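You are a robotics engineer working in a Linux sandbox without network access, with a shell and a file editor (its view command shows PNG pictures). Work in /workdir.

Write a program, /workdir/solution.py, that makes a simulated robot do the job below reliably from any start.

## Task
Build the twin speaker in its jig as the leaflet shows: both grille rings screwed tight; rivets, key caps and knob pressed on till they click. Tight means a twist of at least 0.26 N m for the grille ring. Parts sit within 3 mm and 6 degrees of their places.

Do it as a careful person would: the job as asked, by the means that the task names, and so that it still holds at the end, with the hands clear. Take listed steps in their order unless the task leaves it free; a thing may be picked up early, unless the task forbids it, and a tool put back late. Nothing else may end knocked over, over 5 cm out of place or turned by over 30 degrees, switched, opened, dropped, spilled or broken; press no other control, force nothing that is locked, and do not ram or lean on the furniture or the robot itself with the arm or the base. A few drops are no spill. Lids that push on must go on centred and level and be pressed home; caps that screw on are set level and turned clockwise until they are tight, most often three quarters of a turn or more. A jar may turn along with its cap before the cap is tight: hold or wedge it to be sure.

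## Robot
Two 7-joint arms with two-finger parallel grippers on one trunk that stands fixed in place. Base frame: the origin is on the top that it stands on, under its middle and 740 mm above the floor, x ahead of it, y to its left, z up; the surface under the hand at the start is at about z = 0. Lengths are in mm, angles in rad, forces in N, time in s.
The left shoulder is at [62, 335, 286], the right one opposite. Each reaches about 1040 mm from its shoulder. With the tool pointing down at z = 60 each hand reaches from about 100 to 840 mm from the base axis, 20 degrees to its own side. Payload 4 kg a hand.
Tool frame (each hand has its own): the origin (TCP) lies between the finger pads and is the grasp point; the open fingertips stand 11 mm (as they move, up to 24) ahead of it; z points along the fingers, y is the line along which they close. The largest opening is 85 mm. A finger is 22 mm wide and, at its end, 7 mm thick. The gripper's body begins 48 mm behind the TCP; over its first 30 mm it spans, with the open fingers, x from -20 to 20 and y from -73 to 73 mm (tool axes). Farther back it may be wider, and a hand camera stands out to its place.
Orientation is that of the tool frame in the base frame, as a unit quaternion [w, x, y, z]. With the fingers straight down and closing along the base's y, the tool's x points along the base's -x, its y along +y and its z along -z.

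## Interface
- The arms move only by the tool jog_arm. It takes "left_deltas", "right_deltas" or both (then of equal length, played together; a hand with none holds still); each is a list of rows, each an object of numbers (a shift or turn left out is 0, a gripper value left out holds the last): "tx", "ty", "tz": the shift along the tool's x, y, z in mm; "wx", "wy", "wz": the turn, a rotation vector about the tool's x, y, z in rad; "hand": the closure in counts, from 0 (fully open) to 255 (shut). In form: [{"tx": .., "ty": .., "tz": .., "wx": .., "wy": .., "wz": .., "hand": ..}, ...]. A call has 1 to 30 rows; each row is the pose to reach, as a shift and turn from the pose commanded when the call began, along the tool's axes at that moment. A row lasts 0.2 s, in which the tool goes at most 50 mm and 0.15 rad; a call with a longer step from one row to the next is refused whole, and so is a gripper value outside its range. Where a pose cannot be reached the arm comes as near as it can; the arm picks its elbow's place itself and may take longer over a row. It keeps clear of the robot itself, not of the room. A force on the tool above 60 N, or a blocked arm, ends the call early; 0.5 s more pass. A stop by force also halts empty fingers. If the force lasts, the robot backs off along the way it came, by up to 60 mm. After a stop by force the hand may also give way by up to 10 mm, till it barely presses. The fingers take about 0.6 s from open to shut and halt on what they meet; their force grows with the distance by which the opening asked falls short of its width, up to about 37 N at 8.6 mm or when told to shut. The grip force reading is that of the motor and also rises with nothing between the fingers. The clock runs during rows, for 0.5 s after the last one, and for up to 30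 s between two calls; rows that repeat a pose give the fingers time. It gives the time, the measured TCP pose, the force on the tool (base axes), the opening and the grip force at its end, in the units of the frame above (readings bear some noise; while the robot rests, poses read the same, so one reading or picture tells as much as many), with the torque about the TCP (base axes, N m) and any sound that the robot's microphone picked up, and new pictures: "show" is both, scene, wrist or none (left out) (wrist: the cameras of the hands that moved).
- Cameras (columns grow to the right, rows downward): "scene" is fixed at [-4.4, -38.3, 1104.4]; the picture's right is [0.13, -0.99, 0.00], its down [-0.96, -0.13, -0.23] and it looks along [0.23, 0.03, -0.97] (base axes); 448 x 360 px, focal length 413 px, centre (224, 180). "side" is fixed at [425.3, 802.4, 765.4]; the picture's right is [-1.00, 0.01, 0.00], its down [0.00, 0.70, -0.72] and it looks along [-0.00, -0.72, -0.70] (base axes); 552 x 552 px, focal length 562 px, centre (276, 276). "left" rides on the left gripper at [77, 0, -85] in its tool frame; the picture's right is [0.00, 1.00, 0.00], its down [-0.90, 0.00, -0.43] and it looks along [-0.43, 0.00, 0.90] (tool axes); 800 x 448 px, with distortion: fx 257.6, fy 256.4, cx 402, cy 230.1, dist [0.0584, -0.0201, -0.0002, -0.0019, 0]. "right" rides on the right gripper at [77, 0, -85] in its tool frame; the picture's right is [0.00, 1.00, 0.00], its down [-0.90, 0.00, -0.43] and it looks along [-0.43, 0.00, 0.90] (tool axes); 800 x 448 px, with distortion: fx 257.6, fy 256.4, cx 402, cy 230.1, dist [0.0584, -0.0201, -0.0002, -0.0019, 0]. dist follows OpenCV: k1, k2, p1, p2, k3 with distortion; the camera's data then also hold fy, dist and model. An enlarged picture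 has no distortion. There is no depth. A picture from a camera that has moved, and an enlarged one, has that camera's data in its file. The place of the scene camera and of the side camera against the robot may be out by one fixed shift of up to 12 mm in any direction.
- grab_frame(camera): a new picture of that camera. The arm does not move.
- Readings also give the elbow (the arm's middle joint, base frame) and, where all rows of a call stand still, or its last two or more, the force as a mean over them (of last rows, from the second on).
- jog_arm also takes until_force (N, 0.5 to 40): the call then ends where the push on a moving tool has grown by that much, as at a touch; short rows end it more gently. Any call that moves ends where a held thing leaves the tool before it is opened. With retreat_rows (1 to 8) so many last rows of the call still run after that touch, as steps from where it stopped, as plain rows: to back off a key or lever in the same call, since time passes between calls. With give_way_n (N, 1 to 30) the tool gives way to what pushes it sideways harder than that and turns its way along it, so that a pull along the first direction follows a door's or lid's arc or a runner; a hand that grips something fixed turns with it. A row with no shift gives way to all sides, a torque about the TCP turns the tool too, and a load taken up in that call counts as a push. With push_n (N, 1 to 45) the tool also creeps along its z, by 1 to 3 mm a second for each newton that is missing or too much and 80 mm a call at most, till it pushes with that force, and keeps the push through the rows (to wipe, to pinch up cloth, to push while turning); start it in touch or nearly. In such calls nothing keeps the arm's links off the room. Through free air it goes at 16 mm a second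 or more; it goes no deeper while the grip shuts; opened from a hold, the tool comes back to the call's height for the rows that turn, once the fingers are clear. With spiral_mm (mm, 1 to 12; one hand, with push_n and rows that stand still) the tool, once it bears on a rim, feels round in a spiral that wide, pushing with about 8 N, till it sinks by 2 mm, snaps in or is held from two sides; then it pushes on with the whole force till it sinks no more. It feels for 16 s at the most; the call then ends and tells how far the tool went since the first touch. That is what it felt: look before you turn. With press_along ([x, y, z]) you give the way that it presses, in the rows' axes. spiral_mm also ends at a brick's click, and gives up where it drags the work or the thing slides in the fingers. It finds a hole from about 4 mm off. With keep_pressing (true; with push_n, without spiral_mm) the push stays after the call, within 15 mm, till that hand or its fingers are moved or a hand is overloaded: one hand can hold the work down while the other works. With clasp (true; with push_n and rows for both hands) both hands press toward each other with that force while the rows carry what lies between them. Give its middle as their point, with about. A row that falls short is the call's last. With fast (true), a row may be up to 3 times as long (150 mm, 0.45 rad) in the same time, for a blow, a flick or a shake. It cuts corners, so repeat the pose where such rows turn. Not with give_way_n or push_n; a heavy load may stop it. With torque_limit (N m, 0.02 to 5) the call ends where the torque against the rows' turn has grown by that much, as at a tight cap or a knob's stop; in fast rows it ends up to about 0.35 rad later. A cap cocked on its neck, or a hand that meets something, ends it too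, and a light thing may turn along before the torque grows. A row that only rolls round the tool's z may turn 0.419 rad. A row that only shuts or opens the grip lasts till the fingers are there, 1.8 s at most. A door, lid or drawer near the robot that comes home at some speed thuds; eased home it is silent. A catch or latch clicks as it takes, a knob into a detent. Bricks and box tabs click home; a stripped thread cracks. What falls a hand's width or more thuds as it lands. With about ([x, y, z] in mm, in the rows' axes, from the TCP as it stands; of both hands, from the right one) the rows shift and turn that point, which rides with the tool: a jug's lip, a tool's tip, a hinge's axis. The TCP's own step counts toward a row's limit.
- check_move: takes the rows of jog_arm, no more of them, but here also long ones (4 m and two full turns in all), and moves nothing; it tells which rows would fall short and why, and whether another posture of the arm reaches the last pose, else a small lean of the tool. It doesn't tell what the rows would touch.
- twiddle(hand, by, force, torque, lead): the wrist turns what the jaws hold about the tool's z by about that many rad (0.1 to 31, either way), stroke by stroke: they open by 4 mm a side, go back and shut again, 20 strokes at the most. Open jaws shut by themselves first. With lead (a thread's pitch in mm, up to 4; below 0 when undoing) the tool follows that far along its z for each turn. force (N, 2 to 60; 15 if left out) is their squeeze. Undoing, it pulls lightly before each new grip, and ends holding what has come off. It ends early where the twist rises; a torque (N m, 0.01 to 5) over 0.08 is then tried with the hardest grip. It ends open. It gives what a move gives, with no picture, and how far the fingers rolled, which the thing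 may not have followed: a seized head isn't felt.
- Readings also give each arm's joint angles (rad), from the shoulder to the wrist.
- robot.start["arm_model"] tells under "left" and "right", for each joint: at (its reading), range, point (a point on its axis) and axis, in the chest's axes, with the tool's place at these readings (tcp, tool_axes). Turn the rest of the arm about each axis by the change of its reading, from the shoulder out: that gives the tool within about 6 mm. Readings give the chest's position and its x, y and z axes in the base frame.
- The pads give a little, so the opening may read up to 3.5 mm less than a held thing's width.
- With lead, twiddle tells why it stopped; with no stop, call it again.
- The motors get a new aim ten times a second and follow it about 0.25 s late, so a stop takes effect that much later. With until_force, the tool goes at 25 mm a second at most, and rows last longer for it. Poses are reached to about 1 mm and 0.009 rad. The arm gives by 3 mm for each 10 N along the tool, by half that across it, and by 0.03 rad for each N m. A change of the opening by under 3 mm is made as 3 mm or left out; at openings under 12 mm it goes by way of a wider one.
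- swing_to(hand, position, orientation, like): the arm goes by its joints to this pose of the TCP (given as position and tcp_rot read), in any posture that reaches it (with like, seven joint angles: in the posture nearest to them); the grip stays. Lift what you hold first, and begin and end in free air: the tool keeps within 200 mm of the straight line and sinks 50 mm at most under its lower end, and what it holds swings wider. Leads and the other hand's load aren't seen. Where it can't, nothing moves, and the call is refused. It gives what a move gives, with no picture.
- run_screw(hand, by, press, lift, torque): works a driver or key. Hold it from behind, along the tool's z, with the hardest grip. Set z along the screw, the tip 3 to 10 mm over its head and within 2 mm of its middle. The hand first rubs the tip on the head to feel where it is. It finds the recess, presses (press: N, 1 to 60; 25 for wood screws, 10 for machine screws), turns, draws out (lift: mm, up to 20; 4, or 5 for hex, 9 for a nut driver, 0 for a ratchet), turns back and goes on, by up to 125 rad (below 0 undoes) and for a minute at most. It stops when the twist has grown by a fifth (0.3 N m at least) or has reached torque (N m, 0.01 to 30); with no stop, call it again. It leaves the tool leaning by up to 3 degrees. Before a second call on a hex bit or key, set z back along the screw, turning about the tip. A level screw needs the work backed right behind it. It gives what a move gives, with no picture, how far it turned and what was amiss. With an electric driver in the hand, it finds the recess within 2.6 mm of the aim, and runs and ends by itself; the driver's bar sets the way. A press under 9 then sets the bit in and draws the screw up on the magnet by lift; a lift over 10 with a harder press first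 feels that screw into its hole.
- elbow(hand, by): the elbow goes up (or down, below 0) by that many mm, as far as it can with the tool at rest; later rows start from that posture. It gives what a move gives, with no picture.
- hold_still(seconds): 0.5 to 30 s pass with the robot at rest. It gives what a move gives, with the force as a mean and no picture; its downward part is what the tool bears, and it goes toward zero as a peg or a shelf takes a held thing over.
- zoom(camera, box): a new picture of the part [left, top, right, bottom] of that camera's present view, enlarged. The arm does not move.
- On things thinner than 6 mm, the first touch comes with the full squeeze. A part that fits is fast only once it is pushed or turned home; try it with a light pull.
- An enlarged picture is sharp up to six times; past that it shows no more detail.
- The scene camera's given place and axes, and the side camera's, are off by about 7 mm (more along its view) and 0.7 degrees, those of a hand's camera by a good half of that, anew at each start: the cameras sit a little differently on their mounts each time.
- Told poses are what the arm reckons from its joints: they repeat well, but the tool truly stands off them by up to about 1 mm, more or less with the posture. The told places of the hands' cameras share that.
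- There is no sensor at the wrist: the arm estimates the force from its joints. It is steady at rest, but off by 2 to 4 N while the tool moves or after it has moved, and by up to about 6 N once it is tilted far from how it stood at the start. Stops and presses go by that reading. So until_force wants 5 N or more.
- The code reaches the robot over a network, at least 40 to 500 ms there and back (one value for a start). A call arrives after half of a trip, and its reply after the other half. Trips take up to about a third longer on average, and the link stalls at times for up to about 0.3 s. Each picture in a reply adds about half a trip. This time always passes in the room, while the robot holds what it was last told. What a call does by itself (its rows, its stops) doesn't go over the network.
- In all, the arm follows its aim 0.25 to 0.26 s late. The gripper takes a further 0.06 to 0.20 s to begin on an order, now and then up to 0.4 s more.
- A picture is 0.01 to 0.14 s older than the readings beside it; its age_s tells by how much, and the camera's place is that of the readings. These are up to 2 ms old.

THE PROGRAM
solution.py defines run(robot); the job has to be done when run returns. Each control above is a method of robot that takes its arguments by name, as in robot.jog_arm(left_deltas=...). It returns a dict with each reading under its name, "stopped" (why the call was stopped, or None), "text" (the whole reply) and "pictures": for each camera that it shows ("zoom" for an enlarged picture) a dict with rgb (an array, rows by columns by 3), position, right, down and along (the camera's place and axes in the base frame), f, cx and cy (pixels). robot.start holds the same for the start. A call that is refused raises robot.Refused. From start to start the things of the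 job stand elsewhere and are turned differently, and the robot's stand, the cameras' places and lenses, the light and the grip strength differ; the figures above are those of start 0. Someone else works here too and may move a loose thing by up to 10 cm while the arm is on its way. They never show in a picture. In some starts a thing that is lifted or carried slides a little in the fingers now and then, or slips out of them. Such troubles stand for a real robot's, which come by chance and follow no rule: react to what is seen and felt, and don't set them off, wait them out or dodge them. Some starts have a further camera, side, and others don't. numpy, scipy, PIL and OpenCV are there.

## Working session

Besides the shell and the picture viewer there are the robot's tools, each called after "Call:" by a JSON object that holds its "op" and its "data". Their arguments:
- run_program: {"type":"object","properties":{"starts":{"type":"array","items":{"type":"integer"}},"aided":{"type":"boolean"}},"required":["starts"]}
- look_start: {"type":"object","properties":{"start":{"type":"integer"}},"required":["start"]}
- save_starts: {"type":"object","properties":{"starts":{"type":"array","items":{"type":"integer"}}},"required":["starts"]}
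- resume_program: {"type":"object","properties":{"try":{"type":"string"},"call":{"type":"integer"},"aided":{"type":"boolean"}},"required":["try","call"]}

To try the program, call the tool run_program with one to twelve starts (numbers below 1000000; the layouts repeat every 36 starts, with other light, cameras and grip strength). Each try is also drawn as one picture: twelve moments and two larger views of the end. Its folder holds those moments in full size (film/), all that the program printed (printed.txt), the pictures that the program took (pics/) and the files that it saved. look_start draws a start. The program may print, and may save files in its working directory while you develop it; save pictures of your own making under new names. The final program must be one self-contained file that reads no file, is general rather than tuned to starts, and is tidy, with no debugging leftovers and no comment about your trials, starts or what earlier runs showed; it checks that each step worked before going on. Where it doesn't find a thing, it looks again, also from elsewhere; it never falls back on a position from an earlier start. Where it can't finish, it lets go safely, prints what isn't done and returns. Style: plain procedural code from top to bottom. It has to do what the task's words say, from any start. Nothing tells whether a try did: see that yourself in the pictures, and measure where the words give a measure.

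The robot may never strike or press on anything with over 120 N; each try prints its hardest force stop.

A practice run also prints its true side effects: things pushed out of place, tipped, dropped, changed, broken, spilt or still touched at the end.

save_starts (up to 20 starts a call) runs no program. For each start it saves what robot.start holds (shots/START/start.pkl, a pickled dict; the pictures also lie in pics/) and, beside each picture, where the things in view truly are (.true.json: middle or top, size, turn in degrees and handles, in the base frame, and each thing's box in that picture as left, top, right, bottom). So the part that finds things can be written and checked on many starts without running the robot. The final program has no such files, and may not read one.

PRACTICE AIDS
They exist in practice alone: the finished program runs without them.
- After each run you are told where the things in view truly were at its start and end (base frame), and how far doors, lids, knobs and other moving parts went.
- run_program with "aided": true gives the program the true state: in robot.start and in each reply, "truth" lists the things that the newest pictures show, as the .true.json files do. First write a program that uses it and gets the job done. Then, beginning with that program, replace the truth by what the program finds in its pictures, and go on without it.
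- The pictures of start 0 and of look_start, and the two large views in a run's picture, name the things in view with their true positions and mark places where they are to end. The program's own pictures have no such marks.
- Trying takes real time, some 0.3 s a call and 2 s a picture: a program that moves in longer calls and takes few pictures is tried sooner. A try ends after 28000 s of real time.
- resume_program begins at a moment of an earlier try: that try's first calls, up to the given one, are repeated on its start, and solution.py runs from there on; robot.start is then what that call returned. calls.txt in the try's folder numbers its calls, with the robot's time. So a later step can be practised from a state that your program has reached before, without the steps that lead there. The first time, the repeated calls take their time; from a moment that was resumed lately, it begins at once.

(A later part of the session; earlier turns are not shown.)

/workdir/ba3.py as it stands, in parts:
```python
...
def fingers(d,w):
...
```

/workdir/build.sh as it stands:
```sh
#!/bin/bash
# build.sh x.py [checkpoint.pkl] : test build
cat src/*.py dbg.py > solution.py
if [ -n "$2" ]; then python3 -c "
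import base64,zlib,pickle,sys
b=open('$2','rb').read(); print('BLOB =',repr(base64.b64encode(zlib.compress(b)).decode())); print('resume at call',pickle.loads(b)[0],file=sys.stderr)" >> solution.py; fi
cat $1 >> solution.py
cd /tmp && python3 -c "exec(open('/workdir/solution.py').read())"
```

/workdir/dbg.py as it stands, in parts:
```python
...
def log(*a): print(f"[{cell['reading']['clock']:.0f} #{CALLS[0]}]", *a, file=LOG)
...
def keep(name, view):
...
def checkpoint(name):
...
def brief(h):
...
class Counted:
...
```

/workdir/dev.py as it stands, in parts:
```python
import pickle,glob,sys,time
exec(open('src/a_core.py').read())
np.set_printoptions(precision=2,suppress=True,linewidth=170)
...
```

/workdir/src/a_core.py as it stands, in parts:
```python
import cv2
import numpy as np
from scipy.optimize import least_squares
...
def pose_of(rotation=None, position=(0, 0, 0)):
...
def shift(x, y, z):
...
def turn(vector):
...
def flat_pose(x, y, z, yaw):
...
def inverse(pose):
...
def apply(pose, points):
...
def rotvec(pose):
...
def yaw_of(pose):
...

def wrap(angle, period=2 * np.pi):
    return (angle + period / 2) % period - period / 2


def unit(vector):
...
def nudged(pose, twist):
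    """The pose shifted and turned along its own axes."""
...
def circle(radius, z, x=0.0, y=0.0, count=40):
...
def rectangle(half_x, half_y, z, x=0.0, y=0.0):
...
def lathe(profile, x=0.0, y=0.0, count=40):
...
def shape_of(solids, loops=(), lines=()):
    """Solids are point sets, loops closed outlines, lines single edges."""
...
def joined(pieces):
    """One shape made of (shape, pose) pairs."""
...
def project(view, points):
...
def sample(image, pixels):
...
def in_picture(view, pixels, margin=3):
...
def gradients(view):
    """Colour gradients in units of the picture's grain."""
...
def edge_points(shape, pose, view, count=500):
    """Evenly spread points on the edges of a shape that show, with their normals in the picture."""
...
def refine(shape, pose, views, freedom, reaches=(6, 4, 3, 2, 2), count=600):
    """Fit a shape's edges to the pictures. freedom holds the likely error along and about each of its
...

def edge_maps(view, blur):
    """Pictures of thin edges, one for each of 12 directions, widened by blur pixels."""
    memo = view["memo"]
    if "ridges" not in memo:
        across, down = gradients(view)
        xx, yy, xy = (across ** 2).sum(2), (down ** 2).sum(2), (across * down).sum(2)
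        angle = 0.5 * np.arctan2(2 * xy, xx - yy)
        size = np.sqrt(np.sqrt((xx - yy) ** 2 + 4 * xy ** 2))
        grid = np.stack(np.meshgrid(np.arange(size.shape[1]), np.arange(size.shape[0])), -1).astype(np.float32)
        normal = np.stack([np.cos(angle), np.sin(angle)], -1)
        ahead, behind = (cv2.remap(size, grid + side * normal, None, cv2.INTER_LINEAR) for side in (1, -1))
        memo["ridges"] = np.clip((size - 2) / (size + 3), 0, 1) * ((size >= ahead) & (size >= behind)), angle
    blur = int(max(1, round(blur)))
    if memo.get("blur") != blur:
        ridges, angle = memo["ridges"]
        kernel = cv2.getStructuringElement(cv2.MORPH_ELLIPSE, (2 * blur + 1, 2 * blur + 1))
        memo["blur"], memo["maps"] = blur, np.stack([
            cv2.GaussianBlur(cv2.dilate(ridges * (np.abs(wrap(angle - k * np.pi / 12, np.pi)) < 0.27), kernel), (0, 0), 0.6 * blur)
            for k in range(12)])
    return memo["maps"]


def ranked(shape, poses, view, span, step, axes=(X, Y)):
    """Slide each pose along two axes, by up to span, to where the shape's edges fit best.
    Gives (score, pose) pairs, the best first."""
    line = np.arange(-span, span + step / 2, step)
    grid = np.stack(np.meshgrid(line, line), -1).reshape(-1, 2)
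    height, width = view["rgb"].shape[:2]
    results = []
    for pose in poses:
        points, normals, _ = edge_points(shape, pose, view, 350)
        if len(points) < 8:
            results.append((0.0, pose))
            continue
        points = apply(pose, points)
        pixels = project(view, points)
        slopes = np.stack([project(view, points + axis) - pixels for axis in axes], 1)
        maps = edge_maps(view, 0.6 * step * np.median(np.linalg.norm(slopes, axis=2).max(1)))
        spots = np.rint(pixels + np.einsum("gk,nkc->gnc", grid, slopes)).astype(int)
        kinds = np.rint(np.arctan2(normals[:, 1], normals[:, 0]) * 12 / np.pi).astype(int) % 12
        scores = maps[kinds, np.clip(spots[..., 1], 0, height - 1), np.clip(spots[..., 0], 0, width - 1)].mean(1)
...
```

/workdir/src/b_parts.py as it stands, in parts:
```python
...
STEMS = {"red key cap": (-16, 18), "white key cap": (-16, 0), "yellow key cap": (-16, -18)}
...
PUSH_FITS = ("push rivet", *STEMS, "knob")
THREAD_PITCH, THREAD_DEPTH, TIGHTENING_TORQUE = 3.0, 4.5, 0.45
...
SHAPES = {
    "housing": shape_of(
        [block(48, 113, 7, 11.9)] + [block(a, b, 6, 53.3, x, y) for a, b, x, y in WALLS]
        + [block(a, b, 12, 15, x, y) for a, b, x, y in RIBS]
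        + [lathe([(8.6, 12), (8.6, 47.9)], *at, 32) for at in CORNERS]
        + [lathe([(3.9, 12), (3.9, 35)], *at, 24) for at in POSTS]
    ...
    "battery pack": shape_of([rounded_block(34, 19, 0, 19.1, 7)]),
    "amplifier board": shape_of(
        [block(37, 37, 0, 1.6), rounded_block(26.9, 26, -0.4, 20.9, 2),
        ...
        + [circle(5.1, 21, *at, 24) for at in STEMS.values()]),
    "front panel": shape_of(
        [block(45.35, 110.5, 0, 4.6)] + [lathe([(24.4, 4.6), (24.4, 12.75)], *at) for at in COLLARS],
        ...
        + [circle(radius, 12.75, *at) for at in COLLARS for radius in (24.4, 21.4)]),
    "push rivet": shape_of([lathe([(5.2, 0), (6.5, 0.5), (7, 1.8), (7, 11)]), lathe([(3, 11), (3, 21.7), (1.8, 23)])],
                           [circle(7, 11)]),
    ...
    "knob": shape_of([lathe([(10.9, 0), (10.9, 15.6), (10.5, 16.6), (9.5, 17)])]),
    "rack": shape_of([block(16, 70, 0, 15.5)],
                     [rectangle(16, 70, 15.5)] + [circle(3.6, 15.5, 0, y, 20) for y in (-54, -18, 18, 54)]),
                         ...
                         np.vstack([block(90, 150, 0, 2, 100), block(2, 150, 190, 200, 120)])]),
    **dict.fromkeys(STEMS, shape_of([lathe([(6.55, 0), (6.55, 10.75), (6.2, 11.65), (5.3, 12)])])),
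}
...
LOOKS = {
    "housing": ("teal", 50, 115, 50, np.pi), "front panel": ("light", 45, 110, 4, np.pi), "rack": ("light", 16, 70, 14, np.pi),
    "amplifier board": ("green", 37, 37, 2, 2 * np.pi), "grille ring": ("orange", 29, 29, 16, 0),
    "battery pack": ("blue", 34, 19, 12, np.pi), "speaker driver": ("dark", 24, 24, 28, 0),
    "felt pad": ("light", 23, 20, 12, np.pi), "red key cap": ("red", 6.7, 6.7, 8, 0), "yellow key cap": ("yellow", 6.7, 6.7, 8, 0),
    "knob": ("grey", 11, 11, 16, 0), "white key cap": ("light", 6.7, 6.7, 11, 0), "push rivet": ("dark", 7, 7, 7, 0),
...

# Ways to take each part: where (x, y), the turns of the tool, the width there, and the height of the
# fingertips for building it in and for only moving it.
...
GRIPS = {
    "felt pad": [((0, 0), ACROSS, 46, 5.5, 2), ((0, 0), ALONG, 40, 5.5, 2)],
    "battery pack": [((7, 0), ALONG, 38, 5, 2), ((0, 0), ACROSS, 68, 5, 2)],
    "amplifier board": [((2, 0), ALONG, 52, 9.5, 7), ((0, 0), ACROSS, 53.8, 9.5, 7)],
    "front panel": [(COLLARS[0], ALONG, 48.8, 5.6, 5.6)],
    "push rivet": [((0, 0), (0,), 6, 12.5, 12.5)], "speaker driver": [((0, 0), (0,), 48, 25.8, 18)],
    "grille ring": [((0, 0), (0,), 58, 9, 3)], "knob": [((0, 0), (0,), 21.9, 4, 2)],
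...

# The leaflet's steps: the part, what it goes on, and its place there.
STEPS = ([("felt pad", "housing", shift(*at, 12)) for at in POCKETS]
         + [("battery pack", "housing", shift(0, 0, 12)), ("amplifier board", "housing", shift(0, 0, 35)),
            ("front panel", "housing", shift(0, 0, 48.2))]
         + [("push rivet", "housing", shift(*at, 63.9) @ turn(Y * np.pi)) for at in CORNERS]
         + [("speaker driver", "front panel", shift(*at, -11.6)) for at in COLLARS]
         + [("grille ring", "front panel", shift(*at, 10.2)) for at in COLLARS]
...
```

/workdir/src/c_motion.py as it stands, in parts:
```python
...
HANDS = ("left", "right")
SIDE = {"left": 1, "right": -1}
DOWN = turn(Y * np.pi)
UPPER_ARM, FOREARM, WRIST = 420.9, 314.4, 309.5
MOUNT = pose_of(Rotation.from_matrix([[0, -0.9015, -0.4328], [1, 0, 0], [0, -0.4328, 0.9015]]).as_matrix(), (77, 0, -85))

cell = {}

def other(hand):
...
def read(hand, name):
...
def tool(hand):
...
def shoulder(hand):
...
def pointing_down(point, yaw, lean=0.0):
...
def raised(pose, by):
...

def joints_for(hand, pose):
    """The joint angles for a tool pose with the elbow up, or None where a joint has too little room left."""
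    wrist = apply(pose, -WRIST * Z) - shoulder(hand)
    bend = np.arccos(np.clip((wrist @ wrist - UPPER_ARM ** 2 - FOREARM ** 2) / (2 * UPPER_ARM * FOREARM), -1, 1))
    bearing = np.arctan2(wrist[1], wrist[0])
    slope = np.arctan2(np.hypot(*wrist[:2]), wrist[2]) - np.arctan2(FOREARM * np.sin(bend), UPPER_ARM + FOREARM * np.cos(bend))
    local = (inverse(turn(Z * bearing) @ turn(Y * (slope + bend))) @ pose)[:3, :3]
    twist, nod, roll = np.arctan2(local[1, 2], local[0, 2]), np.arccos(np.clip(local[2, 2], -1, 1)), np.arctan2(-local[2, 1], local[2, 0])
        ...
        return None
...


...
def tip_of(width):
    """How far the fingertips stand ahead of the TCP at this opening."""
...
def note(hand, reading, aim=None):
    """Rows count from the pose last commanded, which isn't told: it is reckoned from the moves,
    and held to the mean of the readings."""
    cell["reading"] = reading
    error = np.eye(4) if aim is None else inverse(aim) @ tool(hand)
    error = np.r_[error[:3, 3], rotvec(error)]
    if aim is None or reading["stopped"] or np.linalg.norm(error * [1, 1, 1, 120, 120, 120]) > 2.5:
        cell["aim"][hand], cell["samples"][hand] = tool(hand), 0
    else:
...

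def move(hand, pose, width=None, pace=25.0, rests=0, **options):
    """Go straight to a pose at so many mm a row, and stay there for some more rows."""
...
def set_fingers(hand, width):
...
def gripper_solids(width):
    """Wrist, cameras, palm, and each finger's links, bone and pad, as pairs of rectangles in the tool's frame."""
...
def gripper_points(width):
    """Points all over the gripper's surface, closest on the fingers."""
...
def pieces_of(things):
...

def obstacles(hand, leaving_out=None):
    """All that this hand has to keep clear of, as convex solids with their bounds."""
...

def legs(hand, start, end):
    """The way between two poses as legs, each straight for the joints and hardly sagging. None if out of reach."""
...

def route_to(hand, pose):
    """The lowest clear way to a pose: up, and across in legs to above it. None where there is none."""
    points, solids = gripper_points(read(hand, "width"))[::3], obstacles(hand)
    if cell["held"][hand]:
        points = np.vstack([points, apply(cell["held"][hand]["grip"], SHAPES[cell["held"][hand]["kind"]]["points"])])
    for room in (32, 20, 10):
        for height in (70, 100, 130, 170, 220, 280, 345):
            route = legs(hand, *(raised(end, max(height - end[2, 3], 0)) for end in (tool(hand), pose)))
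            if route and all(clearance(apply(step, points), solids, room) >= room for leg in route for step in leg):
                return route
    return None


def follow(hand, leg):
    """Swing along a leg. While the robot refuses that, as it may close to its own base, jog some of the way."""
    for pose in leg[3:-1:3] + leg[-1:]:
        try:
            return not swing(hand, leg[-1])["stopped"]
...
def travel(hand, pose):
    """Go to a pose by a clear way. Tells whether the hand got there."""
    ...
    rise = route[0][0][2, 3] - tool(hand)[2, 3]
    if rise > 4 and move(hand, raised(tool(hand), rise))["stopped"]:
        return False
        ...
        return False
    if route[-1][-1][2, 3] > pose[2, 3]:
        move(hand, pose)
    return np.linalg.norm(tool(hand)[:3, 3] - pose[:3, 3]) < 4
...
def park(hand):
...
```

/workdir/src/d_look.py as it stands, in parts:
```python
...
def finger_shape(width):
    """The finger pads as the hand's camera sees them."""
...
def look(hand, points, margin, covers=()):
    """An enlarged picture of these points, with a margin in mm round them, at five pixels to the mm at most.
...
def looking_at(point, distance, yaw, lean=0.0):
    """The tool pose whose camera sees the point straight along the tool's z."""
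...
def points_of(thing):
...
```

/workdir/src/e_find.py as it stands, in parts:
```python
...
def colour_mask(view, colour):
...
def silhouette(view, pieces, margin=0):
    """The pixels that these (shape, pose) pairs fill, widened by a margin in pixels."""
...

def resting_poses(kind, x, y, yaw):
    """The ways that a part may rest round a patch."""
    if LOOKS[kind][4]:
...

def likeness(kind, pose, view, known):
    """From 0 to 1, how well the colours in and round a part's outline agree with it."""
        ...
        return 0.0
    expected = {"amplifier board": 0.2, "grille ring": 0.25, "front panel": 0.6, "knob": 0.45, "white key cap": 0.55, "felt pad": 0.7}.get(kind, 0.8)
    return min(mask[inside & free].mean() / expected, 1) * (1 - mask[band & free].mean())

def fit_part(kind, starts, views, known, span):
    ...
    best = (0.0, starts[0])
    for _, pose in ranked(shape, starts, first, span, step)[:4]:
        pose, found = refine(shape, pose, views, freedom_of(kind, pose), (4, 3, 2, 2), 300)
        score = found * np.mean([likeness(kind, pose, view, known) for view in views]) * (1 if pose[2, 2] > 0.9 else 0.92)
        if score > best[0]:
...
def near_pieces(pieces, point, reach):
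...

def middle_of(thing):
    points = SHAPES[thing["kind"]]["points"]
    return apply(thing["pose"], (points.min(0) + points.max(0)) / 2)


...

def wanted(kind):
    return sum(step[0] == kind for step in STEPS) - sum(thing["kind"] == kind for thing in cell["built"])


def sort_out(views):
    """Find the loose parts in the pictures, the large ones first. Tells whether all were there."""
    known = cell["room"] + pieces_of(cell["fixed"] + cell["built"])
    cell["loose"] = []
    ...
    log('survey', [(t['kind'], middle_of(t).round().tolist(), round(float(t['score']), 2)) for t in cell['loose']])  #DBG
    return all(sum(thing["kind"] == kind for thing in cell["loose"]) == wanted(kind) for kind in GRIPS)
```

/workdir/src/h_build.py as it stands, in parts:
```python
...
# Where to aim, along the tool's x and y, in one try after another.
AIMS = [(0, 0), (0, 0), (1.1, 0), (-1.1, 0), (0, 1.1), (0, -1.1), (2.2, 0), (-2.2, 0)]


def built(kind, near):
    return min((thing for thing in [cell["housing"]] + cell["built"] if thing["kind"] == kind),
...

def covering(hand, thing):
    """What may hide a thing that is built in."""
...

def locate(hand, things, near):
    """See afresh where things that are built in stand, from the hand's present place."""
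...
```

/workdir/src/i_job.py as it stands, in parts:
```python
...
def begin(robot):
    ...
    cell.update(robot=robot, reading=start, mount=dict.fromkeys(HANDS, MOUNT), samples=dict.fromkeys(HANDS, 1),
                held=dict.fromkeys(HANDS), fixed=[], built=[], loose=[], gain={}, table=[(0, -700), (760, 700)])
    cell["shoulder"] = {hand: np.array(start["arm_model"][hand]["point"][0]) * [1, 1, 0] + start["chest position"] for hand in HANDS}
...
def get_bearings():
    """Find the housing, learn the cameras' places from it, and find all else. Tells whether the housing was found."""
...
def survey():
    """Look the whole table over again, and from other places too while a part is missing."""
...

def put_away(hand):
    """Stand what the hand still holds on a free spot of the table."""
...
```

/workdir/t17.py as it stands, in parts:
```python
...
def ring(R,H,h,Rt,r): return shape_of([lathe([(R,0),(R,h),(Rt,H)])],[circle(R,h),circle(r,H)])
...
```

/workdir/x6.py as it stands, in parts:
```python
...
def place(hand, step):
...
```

View /workdir/v/a.png

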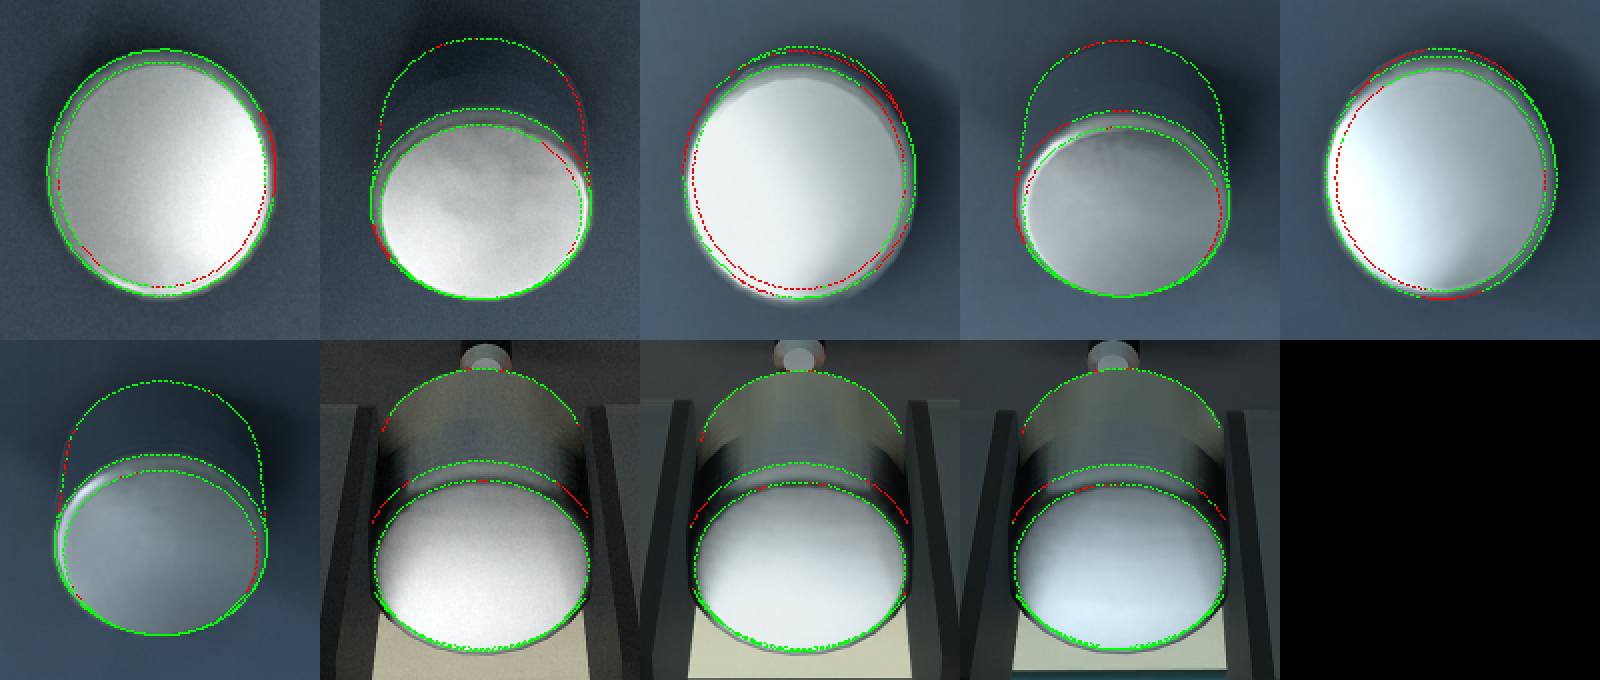

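```bash
cd /workdir; rm -rf src_old2; cp -r src src_old2
python3 - <<'EOF'
import re
def sub(f,a,b):
    s=open(f).read(); assert s.count(a)==1,(f,a,s.count(a)); open(f,'w').write(s.replace(a,b))
def cut(f,a,b,new):
    s=open(f).read(); i=s.index(a); j=s.index(b,i) if b else len(s); open(f,'w').write(s[:i]+new+s[j:])
f='src/a_core.py'
sub(f,'''def wrap(angle''','''def tilt_of(pose):
    return np.arccos(np.clip(pose[2, 2], -1, 1))


def wrap(angle''')
cut(f,'def edge_maps',None,'''def edge_maps(view, blur):
    """Pictures of thin edges, one for each of 12 directions, widened by blur pixels."""
    memo = view["memo"]
    if "ridges" not in memo:
        across, down = gradients(view)
        xx, yy, xy = (across ** 2).sum(2), (down ** 2).sum(2), (across * down).sum(2)
        angle = 0.5 * np.arctan2(2 * xy, xx - yy)
        size = np.sqrt(np.sqrt((xx - yy) ** 2 + 4 * xy ** 2))
        grid = np.stack(np.meshgrid(np.arange(size.shape[1]), np.arange(size.shape[0])), -1).astype(np.float32)
        normal = np.stack([np.cos(angle), np.sin(angle)], -1)
        ahead, behind = (cv2.remap(size, grid + side * normal, None, cv2.INTER_LINEAR) for side in (1, -1))
        memo["ridges"] = np.clip((size - 2) / (size + 3), 0, 1) * ((size >= ahead) & (size >= behind)) * view.get("novelty", 1), angle
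    blur = int(max(1, round(blur)))
    if memo.get("blur") != blur:
        ridges, angle = memo["ridges"]
        kernel = cv2.getStructuringElement(cv2.MORPH_ELLIPSE, (2 * blur + 1, 2 * blur + 1))
        memo["blur"], memo["maps"] = blur, np.stack([
            cv2.GaussianBlur(cv2.dilate(ridges * (np.abs(wrap(angle - k * np.pi / 12, np.pi)) < 0.27), kernel), (0, 0), 0.6 * blur)
            for k in range(12)])
    return memo["maps"]


def edge_scores(maps, pixels, normals):
    """For each row of pixels, how well edges with these normals show there."""
    _, height, width = maps.shape
    spots = (pixels + 0.5).astype(np.int32)
    directions = np.rint(np.arctan2(normals[:, 1], normals[:, 0]) * 12 / np.pi).astype(np.int32) % 12
    index = (directions * height + np.clip(spots[..., 1], 0, height - 1)) * width + np.clip(spots[..., 0], 0, width - 1)
    return maps.ravel()[index].sum(1) / (len(normals) + 4)


def scale_at(view, point):
    """Pixels to the mm at this point."""
    return view["f"] / max(apply(inverse(view["pose"]), point)[2], 20)


def ranked(shape, poses, views, span, step, axes=(X, Y)):
    """Slide each pose along the axes, by up to span, to where the shape's edges fit best.
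    Gives (score, pose) pairs, the best first."""
    line = np.arange(-span, span + step / 2, step)
    grid = np.stack(np.meshgrid(*[line] * len(axes)), -1).reshape(-1, len(axes))
    maps = [edge_maps(view, 0.6 * step * scale_at(view, apply(poses[0], shape["points"].mean(0)))) for view in views]
    results = []
    for pose in poses:
        scores = -1e-9 * (grid ** 2).sum(1)
        for view, edges in zip(views, maps):
            points, normals, _ = edge_points(shape, pose, view, 350)
            points = apply(pose, points)
            pixels = project(view, points)
            slopes = np.stack([project(view, points + axis) - pixels for axis in axes])
            scores += edge_scores(edges, pixels + np.tensordot(grid, slopes, 1), normals) / len(views)
        results.append((scores.max(), shift(*(grid[scores.argmax()] @ np.array(axes))) @ pose))
    return sorted(results, key=lambda result: -result[0])


def search(shape, poses, view, span, step):
    return ranked(shape, poses, [view], span, step)[0][1]
''')
f='src/b_parts.py'
cut(f,'    "push rivet": shape_of(','    "rack": shape_of','''    "push rivet": shape_of([lathe([(1.8, 0), (3, 1.3), (3, 12)]), lathe([(7, 12), (7, 21.2), (6.5, 22.5), (5.2, 23)])],
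                           [circle(7, 12)]),
    "speaker driver": shape_of([lathe([(14.9, 0), (14.9, 12.6)]), lathe([(14.7, 12.6), (20.5, 24.3)]),
                                lathe([(23.85, 24.3), (23.85, 33.3)])], [circle(23.85, 33.3), circle(14.9, 0)]),
    "grille ring": shape_of([lathe([(28.95, 0), (28.95, 18.2), (26, 19.9)])],
                            [circle(28.95, 18.2), circle(23.9, 19.9), circle(25.3, 0)]),
    "knob": shape_of([lathe([(10.8, 0), (10.8, 15.9), (9.65, 17.2)])], [circle(10.8, 15.9), circle(9.65, 17.2), circle(3.55, 0)]),
''')
sub(f,'''(5.3, 12)])])),''','''(5.3, 12)])], [circle(2.65, 0)])),''')
sub(f,'''# Ways to take each part: where''','''# The share of a part's outline that its colour fills, where it isn't most of it.
COLOUR_SHARES = {"amplifier board": 0.2, "grille ring": 0.25, "front panel": 0.6, "knob": 0.45, "white key cap": 0.55, "felt pad": 0.7}

# Ways to take each part: where''')
sub(f,'''"push rivet": [((0, 0), (0,), 6, 12.5, 12.5)]''','''"push rivet": [((0, 0), (0,), 14, 15, 15)]''')
sub(f,'''# The leaflet's steps''','''# Parts that can be turned over from hand to hand: the width that the first hand takes, how far up from
# the part's underside its fingers reach, and how far down to it those of the second hand do.
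TURNING = {"push rivet": (6, 10.3, 15), "speaker driver": (29.8, 12, 25.8), "grille ring": (58, 8, 11),
           "knob": (21.9, 7, 9.5), **dict.fromkeys(STEMS, (13.3, 4.7, 7))}

# The leaflet's steps''')
sub(f,'shift(*at, 63.9) @ turn(Y * np.pi))','shift(*at, 40.9))')

f='src/c_motion.py'
sub(f,'''    cell["reading"] = reading
    error''','''    cell["reading"] = reading
    cell["heard"] += str(reading.get("heard", ""))
    error''')
sub(f,'''def joints_for(''','''def backed_off(pose, by):
    """A tool pose moved as straight up as the fingers can go past what is between them."""
    return shift(*(by * unit(Z - pose[2, 1] * pose[:3, 1]))) @ pose


def joints_for(''')
cut(f,'def obstacles','def legs','''def known_pieces(leaving_out=None):
    return cell["room"] + pieces_of(t for t in cell["fixed"] + cell["built"] + cell["loose"] if t is not leaving_out)


def solids_of(pieces):
    """The pieces' convex solids with their bounds."""
    whole = joined(pieces)
    bounds = np.array([[whole["points"][index].min(0), whole["points"][index].max(0)] for index, _ in whole["bodies"]])
    return bounds, [planes for _, planes in whole["bodies"]]


def distances(points, solids, enough):
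    """From each point to the nearest solid, as far as it is under enough; below 0 inside one."""
    bounds, planes = solids
    gaps = np.full(len(points), float(enough))
    for k in np.flatnonzero(np.all((bounds[:, 0] < points.max(0) + enough) & (bounds[:, 1] > points.min(0) - enough), 1)):
        near = np.flatnonzero(np.all((points > bounds[k, 0] - enough) & (points < bounds[k, 1] + enough), 1))
        gaps[near] = np.minimum(gaps[near], (points[near] @ planes[k][:, :3].T + planes[k][:, 3]).max(1))
    return gaps


def clearance(points, solids, enough):
    return distances(points, solids, enough).min()


''')
cut(f,'def route_to','def follow','''def route_to(hand, pose):
    """The lowest clear way to a pose: up, and across in legs to above it. None where there is none."""
    points, held = gripper_points(read(hand, "width"))[::3], cell["held"][hand]
    solids = solids_of(known_pieces() + [(shape_of(gripper_solids(read(other(hand), "width"))), tool(other(hand)))])
    if held:
        points = np.vstack([points, apply(held["grip"], SHAPES[held["kind"]]["points"]), outline_points(held)])
    for room in (20, 10) if held else (32, 20, 10):
        starts, ends = ([raised(end, rise) for rise in np.unique(np.maximum(ROUTE_HEIGHTS - apply(end, points)[:, 2].min(), 0))
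                         if clearance(apply(raised(end, rise), points), solids, room) >= room] for end in (tool(hand), pose))
        for start, end in sorted(product(starts, ends), key=lambda pair: pair[0][2, 3] ** 2 + pair[1][2, 3] ** 2):
            route = legs(hand, start, end)
            if route and all(clearance(apply(step, points), solids, room) >= room for leg in route for step in leg):
                return route
    return None


''')
sub(f,'''np.vstack([points, apply(held["grip"], SHAPES[held["kind"]]["points"]), outline_points(held)])''','''np.vstack([points, apply(held["grip"], filled(SHAPES[held["kind"]]))])''')
sub(f,'''def legs(hand''','''def filled(shape):
    """A shape's points, with more of them on the lines between the corners of its first solid."""
    corners = shape["points"][shape["bodies"][0][0]]
    corners = corners[::1 + len(corners) // 9]
    return np.vstack([shape["points"][::3]] + [(s * corners + (1 - s) * corners[:, None]).reshape(-1, 3) for s in (0.125, 0.25, 0.375, 0.5)])


def legs(hand''')
sub(f,'''    if rise > 4 and move''','''    if rise > 2 and move''')
sub(f,'''    if route[-1][-1][2, 3] > pose[2, 3]:
        move(hand, pose)''','''    if route[-1][-1][2, 3] > pose[2, 3]:
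        move(hand, pose, until_force=14)''')
sub(f,'''cell = {}''','''ROUTE_HEIGHTS = np.array([42, 60, 78, 96, 120, 150, 195, 255, 325])

cell = {}''')
sub(f,'''(77, 0, -85))

ROUTE''','''(77, 0, -85))
ROUTE''')
sub('src/a_core.py','import cv2\n','from itertools import product\n\nimport cv2\n')

f='src/e_find.py'
sub(f,'''def resting_poses''','''def look_alikes(kind, pose, by):
    """The pose, those turned a little from it, and the quarter turns of a part that is nearly square."""
    quarters = {"amplifier board": 4, "felt pad": 2}.get(kind, 1)
    return [pose @ turn(Z * (k * np.pi / 2 + side * by)) for k in range(quarters) for side in (0, -1, 1)[:1 + 2 * bool(LOOKS[kind][4])]]


def resting_poses''')
cut(f,'''    """The ways that a part may rest round a patch."""''','def likeness','''    """The ways that a part may rest round a patch: a rivet stands on its head or lies, all else stands."""
    if kind != "push rivet":
        return look_alikes(kind, flat_pose(x, y, 0, yaw), 4 / LOOKS[kind][2])
    return [shift(x, y, 23) @ DOWN] + [flat_pose(x, y, 7, k * np.pi / 6) @ turn(Y * np.pi / 2) @ shift(0, 0, -16) for k in range(12)]


def standing(pose):
    return abs(pose[2, 2]) > 0.99999


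def freedom_of(kind, pose, lift=0.0):
    """How far a resting part may be off along and about its axes."""
    spin = bool(LOOKS[kind][4])
    if standing(pose):
        return [3, 3, lift, 0, 0, 0.1 * spin]
    return [1.5, 3, 3, 0.2, 0.05, 0] if kind == "push rivet" else [2, 2, 2, 0.03, 0.03, 0.03 * spin]


''')
sub(f,'''    expected = {"amplifier board": 0.2, "grille ring": 0.25, "front panel": 0.6, "knob": 0.45, "white key cap": 0.55, "felt pad": 0.7}.get(kind, 0.8)
    return min(mask[inside & free].mean() / expected, 1)''','''    return min(mask[inside & free].mean() / COLOUR_SHARES.get(kind, 0.8), 1)''')
sub(f,'ranked(shape, starts, first, span, step)','ranked(shape, starts, [first], span, step)')
sub(f,'(1 if pose[2, 2] > 0.9 else 0.92)','(1 if standing(pose) else 0.92)')
sub(f,'''def middle_of(thing):
    points = SHAPES[thing["kind"]]["points"]
    return apply(thing["pose"], (points.min(0) + points.max(0)) / 2)
''','''def middle_in(kind):
    return Z * SHAPES[kind]["points"][:, 2].max() / 2


def middle_of(thing):
    return apply(thing["pose"], middle_in(thing["kind"]))


def radius_of(kind):
    return np.linalg.norm(SHAPES[kind]["points"] - middle_in(kind), axis=1).max()
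''')
sub(f,'''def wanted(kind):
    return sum(step[0] == kind for step in STEPS) - sum(thing["kind"] == kind for thing in cell["built"])
''','''def wanted(kind):
    return sum(step[0] == kind for step in STEPS) - sum(thing["kind"] == kind for thing in cell["built"])


def missing(kind):
    return sum(thing["kind"] == kind for thing in cell["loose"]) < wanted(kind)
''')
sub(f,'''    return all(sum(thing["kind"] == kind for thing in cell["loose"]) == wanted(kind) for kind in GRIPS)''','''    return not any(map(missing, GRIPS))''')
EOF
cat > src/e_lost.py <<'EOF'


# ---------------------------------------------------------------- finding a part that has fallen or been moved
# It may lie any way up, on the table or on anything else, so it is sought in space, in three pictures at once.

def attitudes(kind):
    """The ways that a part may lie, as poses with its middle at the origin."""
    period = LOOKS[kind][4]
    tilts = {"front panel": (0, 0.2), "amplifier board": (0, 0.4, 0.8)}.get(kind, np.arange(4 if period else 7) * np.pi / 6)
    spins = np.arange(0, period - 0.01, np.pi / (14 if kind == "front panel" else 8)) if period else (0,)
    counts = [max(round(12 * np.sin(tilt)), 6) if np.sin(tilt) > 0.1 else 1 for tilt in tilts]
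    return [turn(Z * (2 * np.pi * k / count)) @ turn(Y * tilt) @ turn(Z * spin) @ shift(*-middle_in(kind))
            for tilt, count in zip(tilts, counts) for k in range(count) for spin in spins]


def with_novelty(view, known):
    """The picture, with the edges that the known pieces account for played down."""
    novelty, whole = np.ones(view["rgb"].shape[:2], np.float32), joined(known)
    for pixel in project(view, edge_points(whole, np.eye(4), view, 20000)[0]):
        cv2.circle(novelty, tuple(np.rint(pixel).astype(int).tolist()), 2, 0.3, -1)
    return dict(view, novelty=novelty, memo={}, covers=view["covers"] + known)


def tint(kind, view, points):
    """From 0.4 to 1, how much of a part's colour shows round each of these points."""
    blur = 0.6 * min(LOOKS[kind][1:3]) * scale_at(view, points.mean(0))
    share = cv2.GaussianBlur(colour_mask(view, LOOKS[kind][0]).astype(np.float32), (0, 0), blur)
    return 0.4 + 0.6 * np.minimum(sample(share, project(view, points)) / (0.6 * COLOUR_SHARES.get(kind, 0.8)), 1)


def sweep(kind, views, places, step):
    """For a few of the places, where the part's outline and colour show best, its likeliest poses there."""
    shape, middle, turns = SHAPES[kind], places.mean(0), attitudes(kind)
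    scores = np.zeros((len(turns), len(places)), np.float32)
    for view in views:
        maps, spots = edge_maps(view, 0.6 * step * scale_at(view, middle)), project(view, places)[:, None].astype(np.float32)
        sizes = np.float32(view["f"] / scale_at(view, middle) / apply(inverse(view["pose"]), places)[:, 2:, None])
        weights = tint(kind, view, places) * in_picture(view, spots[:, 0])
        for k, attitude in enumerate(turns):
            pose = shift(*middle) @ attitude
            points, normals, _ = edge_points(shape, pose, dict(view, covers=[]), 30 + 1.5 * radius_of(kind))
            outline = np.float32(project(view, apply(pose, points)) - project(view, middle))
            scores[k] += weights * edge_scores(maps, spots + sizes * outline, normals)
    groups = []
    while len(groups) < 5 and scores.max() > 0:
        near = np.linalg.norm(places - places[scores.max(0).argmax()], axis=1) < 0.4 * radius_of(kind) + 4
        groups.append([shift(*places[near][scores[k, near].argmax()]) @ turns[k] for k in np.argsort(-scores[:, near].max(1))[:8]])
        scores[:, near] = 0
    return groups


def close_in(kind, poses, views, step):
    """Better the poses in ever finer steps, and give the best as a thing with a score from 0 to 1."""
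    shape, spin, radius = SHAPES[kind], bool(LOOKS[kind][4]), radius_of(kind)
    centring = shift(*middle_in(kind))
    finest = 2.5 / scale_at(views[0], apply(poses[0], middle_in(kind)))
    while step > finest:
        turns = [np.eye(4)] + [turn(side * axis * min(0.9 * step / radius, 0.2)) for axis in (X, Y, Z)[:2 + spin] for side in (1, -1)]
        step /= 2
        poses = [pose @ centring @ by @ inverse(centring) for pose in poses for by in turns]
        poses = [pose for _, pose in ranked(shape, poses, views, 2 * step, step, (X, Y, Z))[:5]]
    if not spin:
        poses = poses[:4] + [poses[0] @ centring @ DOWN @ inverse(centring)]
    things = []
    for pose in poses:
        pose, found = refine(shape, pose, views, [3, 3, 3, 0.15, 0.15, 0.15 * spin], (5, 4, 3, 2, 2), 300)
        shares = [colour_mask(view, LOOKS[kind][0])[silhouette(view, [(shape, pose)])] for view in views]
        colour = min(np.median([share.sum() / (share.size + 1) for share in shares]) / COLOUR_SHARES.get(kind, 0.8), 1)
        things.append({"kind": kind, "pose": pose, "score": found * (0.5 + 0.5 * colour), "strayed": True})
    return max(things, key=lambda thing: thing["score"] + 0.03 * (thing["pose"][2, 2] < -0.7 and kind in (*STEMS, "knob")))


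def strays(kind, views, point, reach):
    """What looks like a part of this kind near a point, and isn't a known one, the likeliest first."""
    radius, known = radius_of(kind), near_pieces(known_pieces(), point, reach + 150)
    step = max(radius / 7, reach / 60)
    line = np.arange(-reach, reach + step, step)
    places = np.stack(np.meshgrid(point[0] + line, point[1] + line, np.arange(5, 100, 1.5 * step)), -1).reshape(-1, 3)
    places = places[np.linalg.norm(places[:, :2] - point[:2], axis=1) < reach + step]
    gaps = np.minimum(distances(places, solids_of(known_pieces()), 0.5 * radius + 7), places[:, 2])
    places = places[(gaps > 4 - radius / 3) & (gaps < 0.45 * radius + 6)]
    views = [with_novelty(view, known) if known else view for view in views]
    things = [close_in(kind, poses, views, step) for poses in sweep(kind, views, places, step)]
    others = [middle_of(t) for t in cell["built"] + cell["loose"] if radius_of(t["kind"]) < 2 * radius and t["kind"] != "rack"]
    things = [t for t in things if all(np.linalg.norm(middle_of(t) - middle) > 7 for middle in others) and points_of(t)[:, 2].min() > -5]
    log('strays', [(middle_of(t).round().tolist(), round(float(tilt_of(t['pose'])), 2), round(float(t['score']), 2)) for t in things])  #DBG
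    return sorted(things, key=lambda thing: -thing["score"])


def look_round(point, reach):
    """Pictures of all within reach of a point, from three sides."""
    for hand in sorted(HANDS, key=lambda hand: np.linalg.norm(tool(hand)[:2, 3] - point[:2])):
        toward, views = point - shoulder(hand), []
        set_fingers(hand, 85)
        park(other(hand))
        for roll in (-2.0, 0, 2.0):
            poses = [looking_at(point, 185 + 0.5 * reach + rise, np.arctan2(toward[1], toward[0]) + np.pi + roll + by) @ shift(85, 0, 0)
                     for rise in (0, 60, 140) for by in (0, 0.6, -0.6)]
            if any(travel(hand, pose) for pose in poses):
                views.append(look(hand, point, reach))
        [keep(f'f{len(cell["built"])}_{k}', v) for k, v in enumerate(views)]  #DBG
        if len(views) > 1:
            return views
    return []


def find_again(kind, point, reach):
    """Seek a part round a point, and make sure of it from close by. Tells whether it was found."""
    point = np.array([point[0], point[1], 25.0])
    log('find again', kind, point, reach)  #DBG
    views = look_round(point, reach + 0.6 * radius_of(kind))
    for guess in strays(kind, views, point, reach)[:3] if views else ():
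        views = look_round(middle_of(guess), radius_of(kind) + 20)
        for thing in strays(kind, views, middle_of(guess), 0.15 * radius_of(kind) + 6)[:1] if views else ():
            if thing["score"] > 0.5:
                pose = thing["pose"]
                if tilt_of(pose) < 0.07 and np.ptp(apply(pose, rectangle(*LOOKS[kind][1:3], 0))[:, 2]) < 3 and pose[2, 3] < 2.5:
                    thing["pose"] = flat_pose(*pose[:2, 3], 0, yaw_of(pose))
                cell["loose"].append(thing)
                return True
    return False
EOF
cat > src/f_plan.py <<'EOF'


# ---------------------------------------------------------------- choosing grips
# A grip is a tool pose in the part's frame, with the width between the fingers.

def symmetries(kind):
    period = LOOKS[kind][4] or np.pi / 12
    return [turn(Z * angle) for angle in np.arange(round(2 * np.pi / period)) * period]


def grip_at(point, width, yaw=0.0, lean=0.0):
    """The grip whose fingertips come down to a point. A leaning finger does so with its lower corner."""
    pose = pointing_down((*point[:2], 0), yaw, lean) @ shift(-4 * np.sign(lean), 0, 5 - tip_of(width))
    return raised(pose, point[2] - apply(pose, finger_shape(width)["points"])[:, 2].min()), width


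def building_grips(kind):
    return [grip_at((*at, tip), width, yaw) for at, yaws, width, tip, _ in GRIPS[kind] for yaw in yaws]


def moving_grips(kind, leans):
    return [grip_at((*at, tip), width, yaw, lean) for at, yaws, width, *tips in GRIPS[kind]
            for tip in set(tips) for yaw in yaws for lean in leans]


def turning_grips(kind):
    """Grips from the underside, which leave the top to the other hand."""
    if kind not in TURNING:
        return []
    width, reach, _ = TURNING[kind]
    return [(DOWN @ grip_at((0, 0, -reach), width, 0, lean)[0], width) for lean in (0, 0.3, -0.3, 0.5, -0.5, 0.9, 1.25, np.pi / 2)]


def last_grips(kind):
    """Grips that only serve to lift a part out of a tight place: shallow ones, and those on a small part's ends."""
    length = 2 * middle_in(kind)[2]
    grips = [grip_at((*at, max(tip, length - 6)), width, yaw, lean) for at, yaws, width, tip, _ in GRIPS[kind]
             for yaw in yaws for lean in (0, 0.45, -0.45, 1.0, -1.0, np.pi / 2, -np.pi / 2)]
    ends = [grip_at((aside, 0, -3), length)[0] for aside in (0, 7, -7)] * (kind in PUSH_FITS)
    return grips + [(shift(*middle_in(kind)) @ turn(X * side * np.pi / 2) @ grip, length) for grip in ends for side in (1, -1)]


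def pose_cost(hand, pose, points, solids):
    """How awkward a tool pose is for the arm and for lack of room; infinite where it won't do."""
    joints = joints_for(hand, pose)
    if joints is None or joints_for(hand, raised(pose, 80)) is None or pose[1, 3] * SIDE[hand] < -290:
        return np.inf
    if np.any(apply(pose, points)[:, 2] < np.interp(points[:, 2], [-30, 0], [6, 0])):
        return np.inf
    room = clearance(apply(raised(pose, 3), points), solids, 14)
    if room < 1.5 or any(clearance(apply(backed_off(pose, by), points[::2]), solids, least) < least for by, least in ((20, 1), (60, 8))):
        return np.inf
    tried = sum(np.linalg.norm(pose[:3, 3] - old[:3, 3]) < 12 and np.linalg.norm(rotvec(inverse(old) @ pose)) < 0.6 for old in cell["failed"])
    return 40 / room + 0.3 * joints[6] ** 2 + 2 * (joints[3] - 1.7) ** 2 + 15 * tried


def best_pose(hand, poses, opening, solids, extra):
    points = gripper_points(opening)
    costs = [pose_cost(hand, pose, points, solids) + extra(pose) if extra(pose) < np.inf else np.inf for pose in poses]
    return min(costs), poses[int(np.argmin(costs))]


def placing_pose(hand, kind, place, grip, width):
    """The best tool pose for building a part in, with the camera over the housing if it can be."""
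    middle = cell["housing"]["pose"][:2, 3]
    return best_pose(hand, [place @ twin @ grip for twin in symmetries(kind)], width + 5, solids_of(known_pieces()),
                     lambda pose: np.linalg.norm(apply(pose, 77 * X)[:2] - middle) / 30)


def best_first(plans):
    return sorted((plan for plan in plans if plan["cost"] < np.inf), key=lambda plan: plan["cost"])


def leaning_cost(pose):
    lean = np.pi - tilt_of(pose)
    return 20 * lean if lean < 1.0 else np.inf


def picking_plans(thing, grips, **purpose):
    """Ways for either hand to take a part with one of these grips, the best first."""
    plans, solids = [], solids_of(known_pieces(thing))
    for hand, (grip, width) in product(HANDS, grips):
        poses = [thing["pose"] @ twin @ grip for twin in symmetries(thing["kind"])]
        for room, extra in ((12, 0), (6, 12)):
            cost, pose = best_pose(hand, poses, min(width + room, 85), solids, leaning_cost)
            plans.append({"cost": cost + extra, "hand": hand, "thing": thing, "grip": inverse(thing["pose"]) @ pose,
                          "width": width, "opening": min(width + room, 85), **purpose})
            if cost < 20:
                break
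    return best_first(plans)


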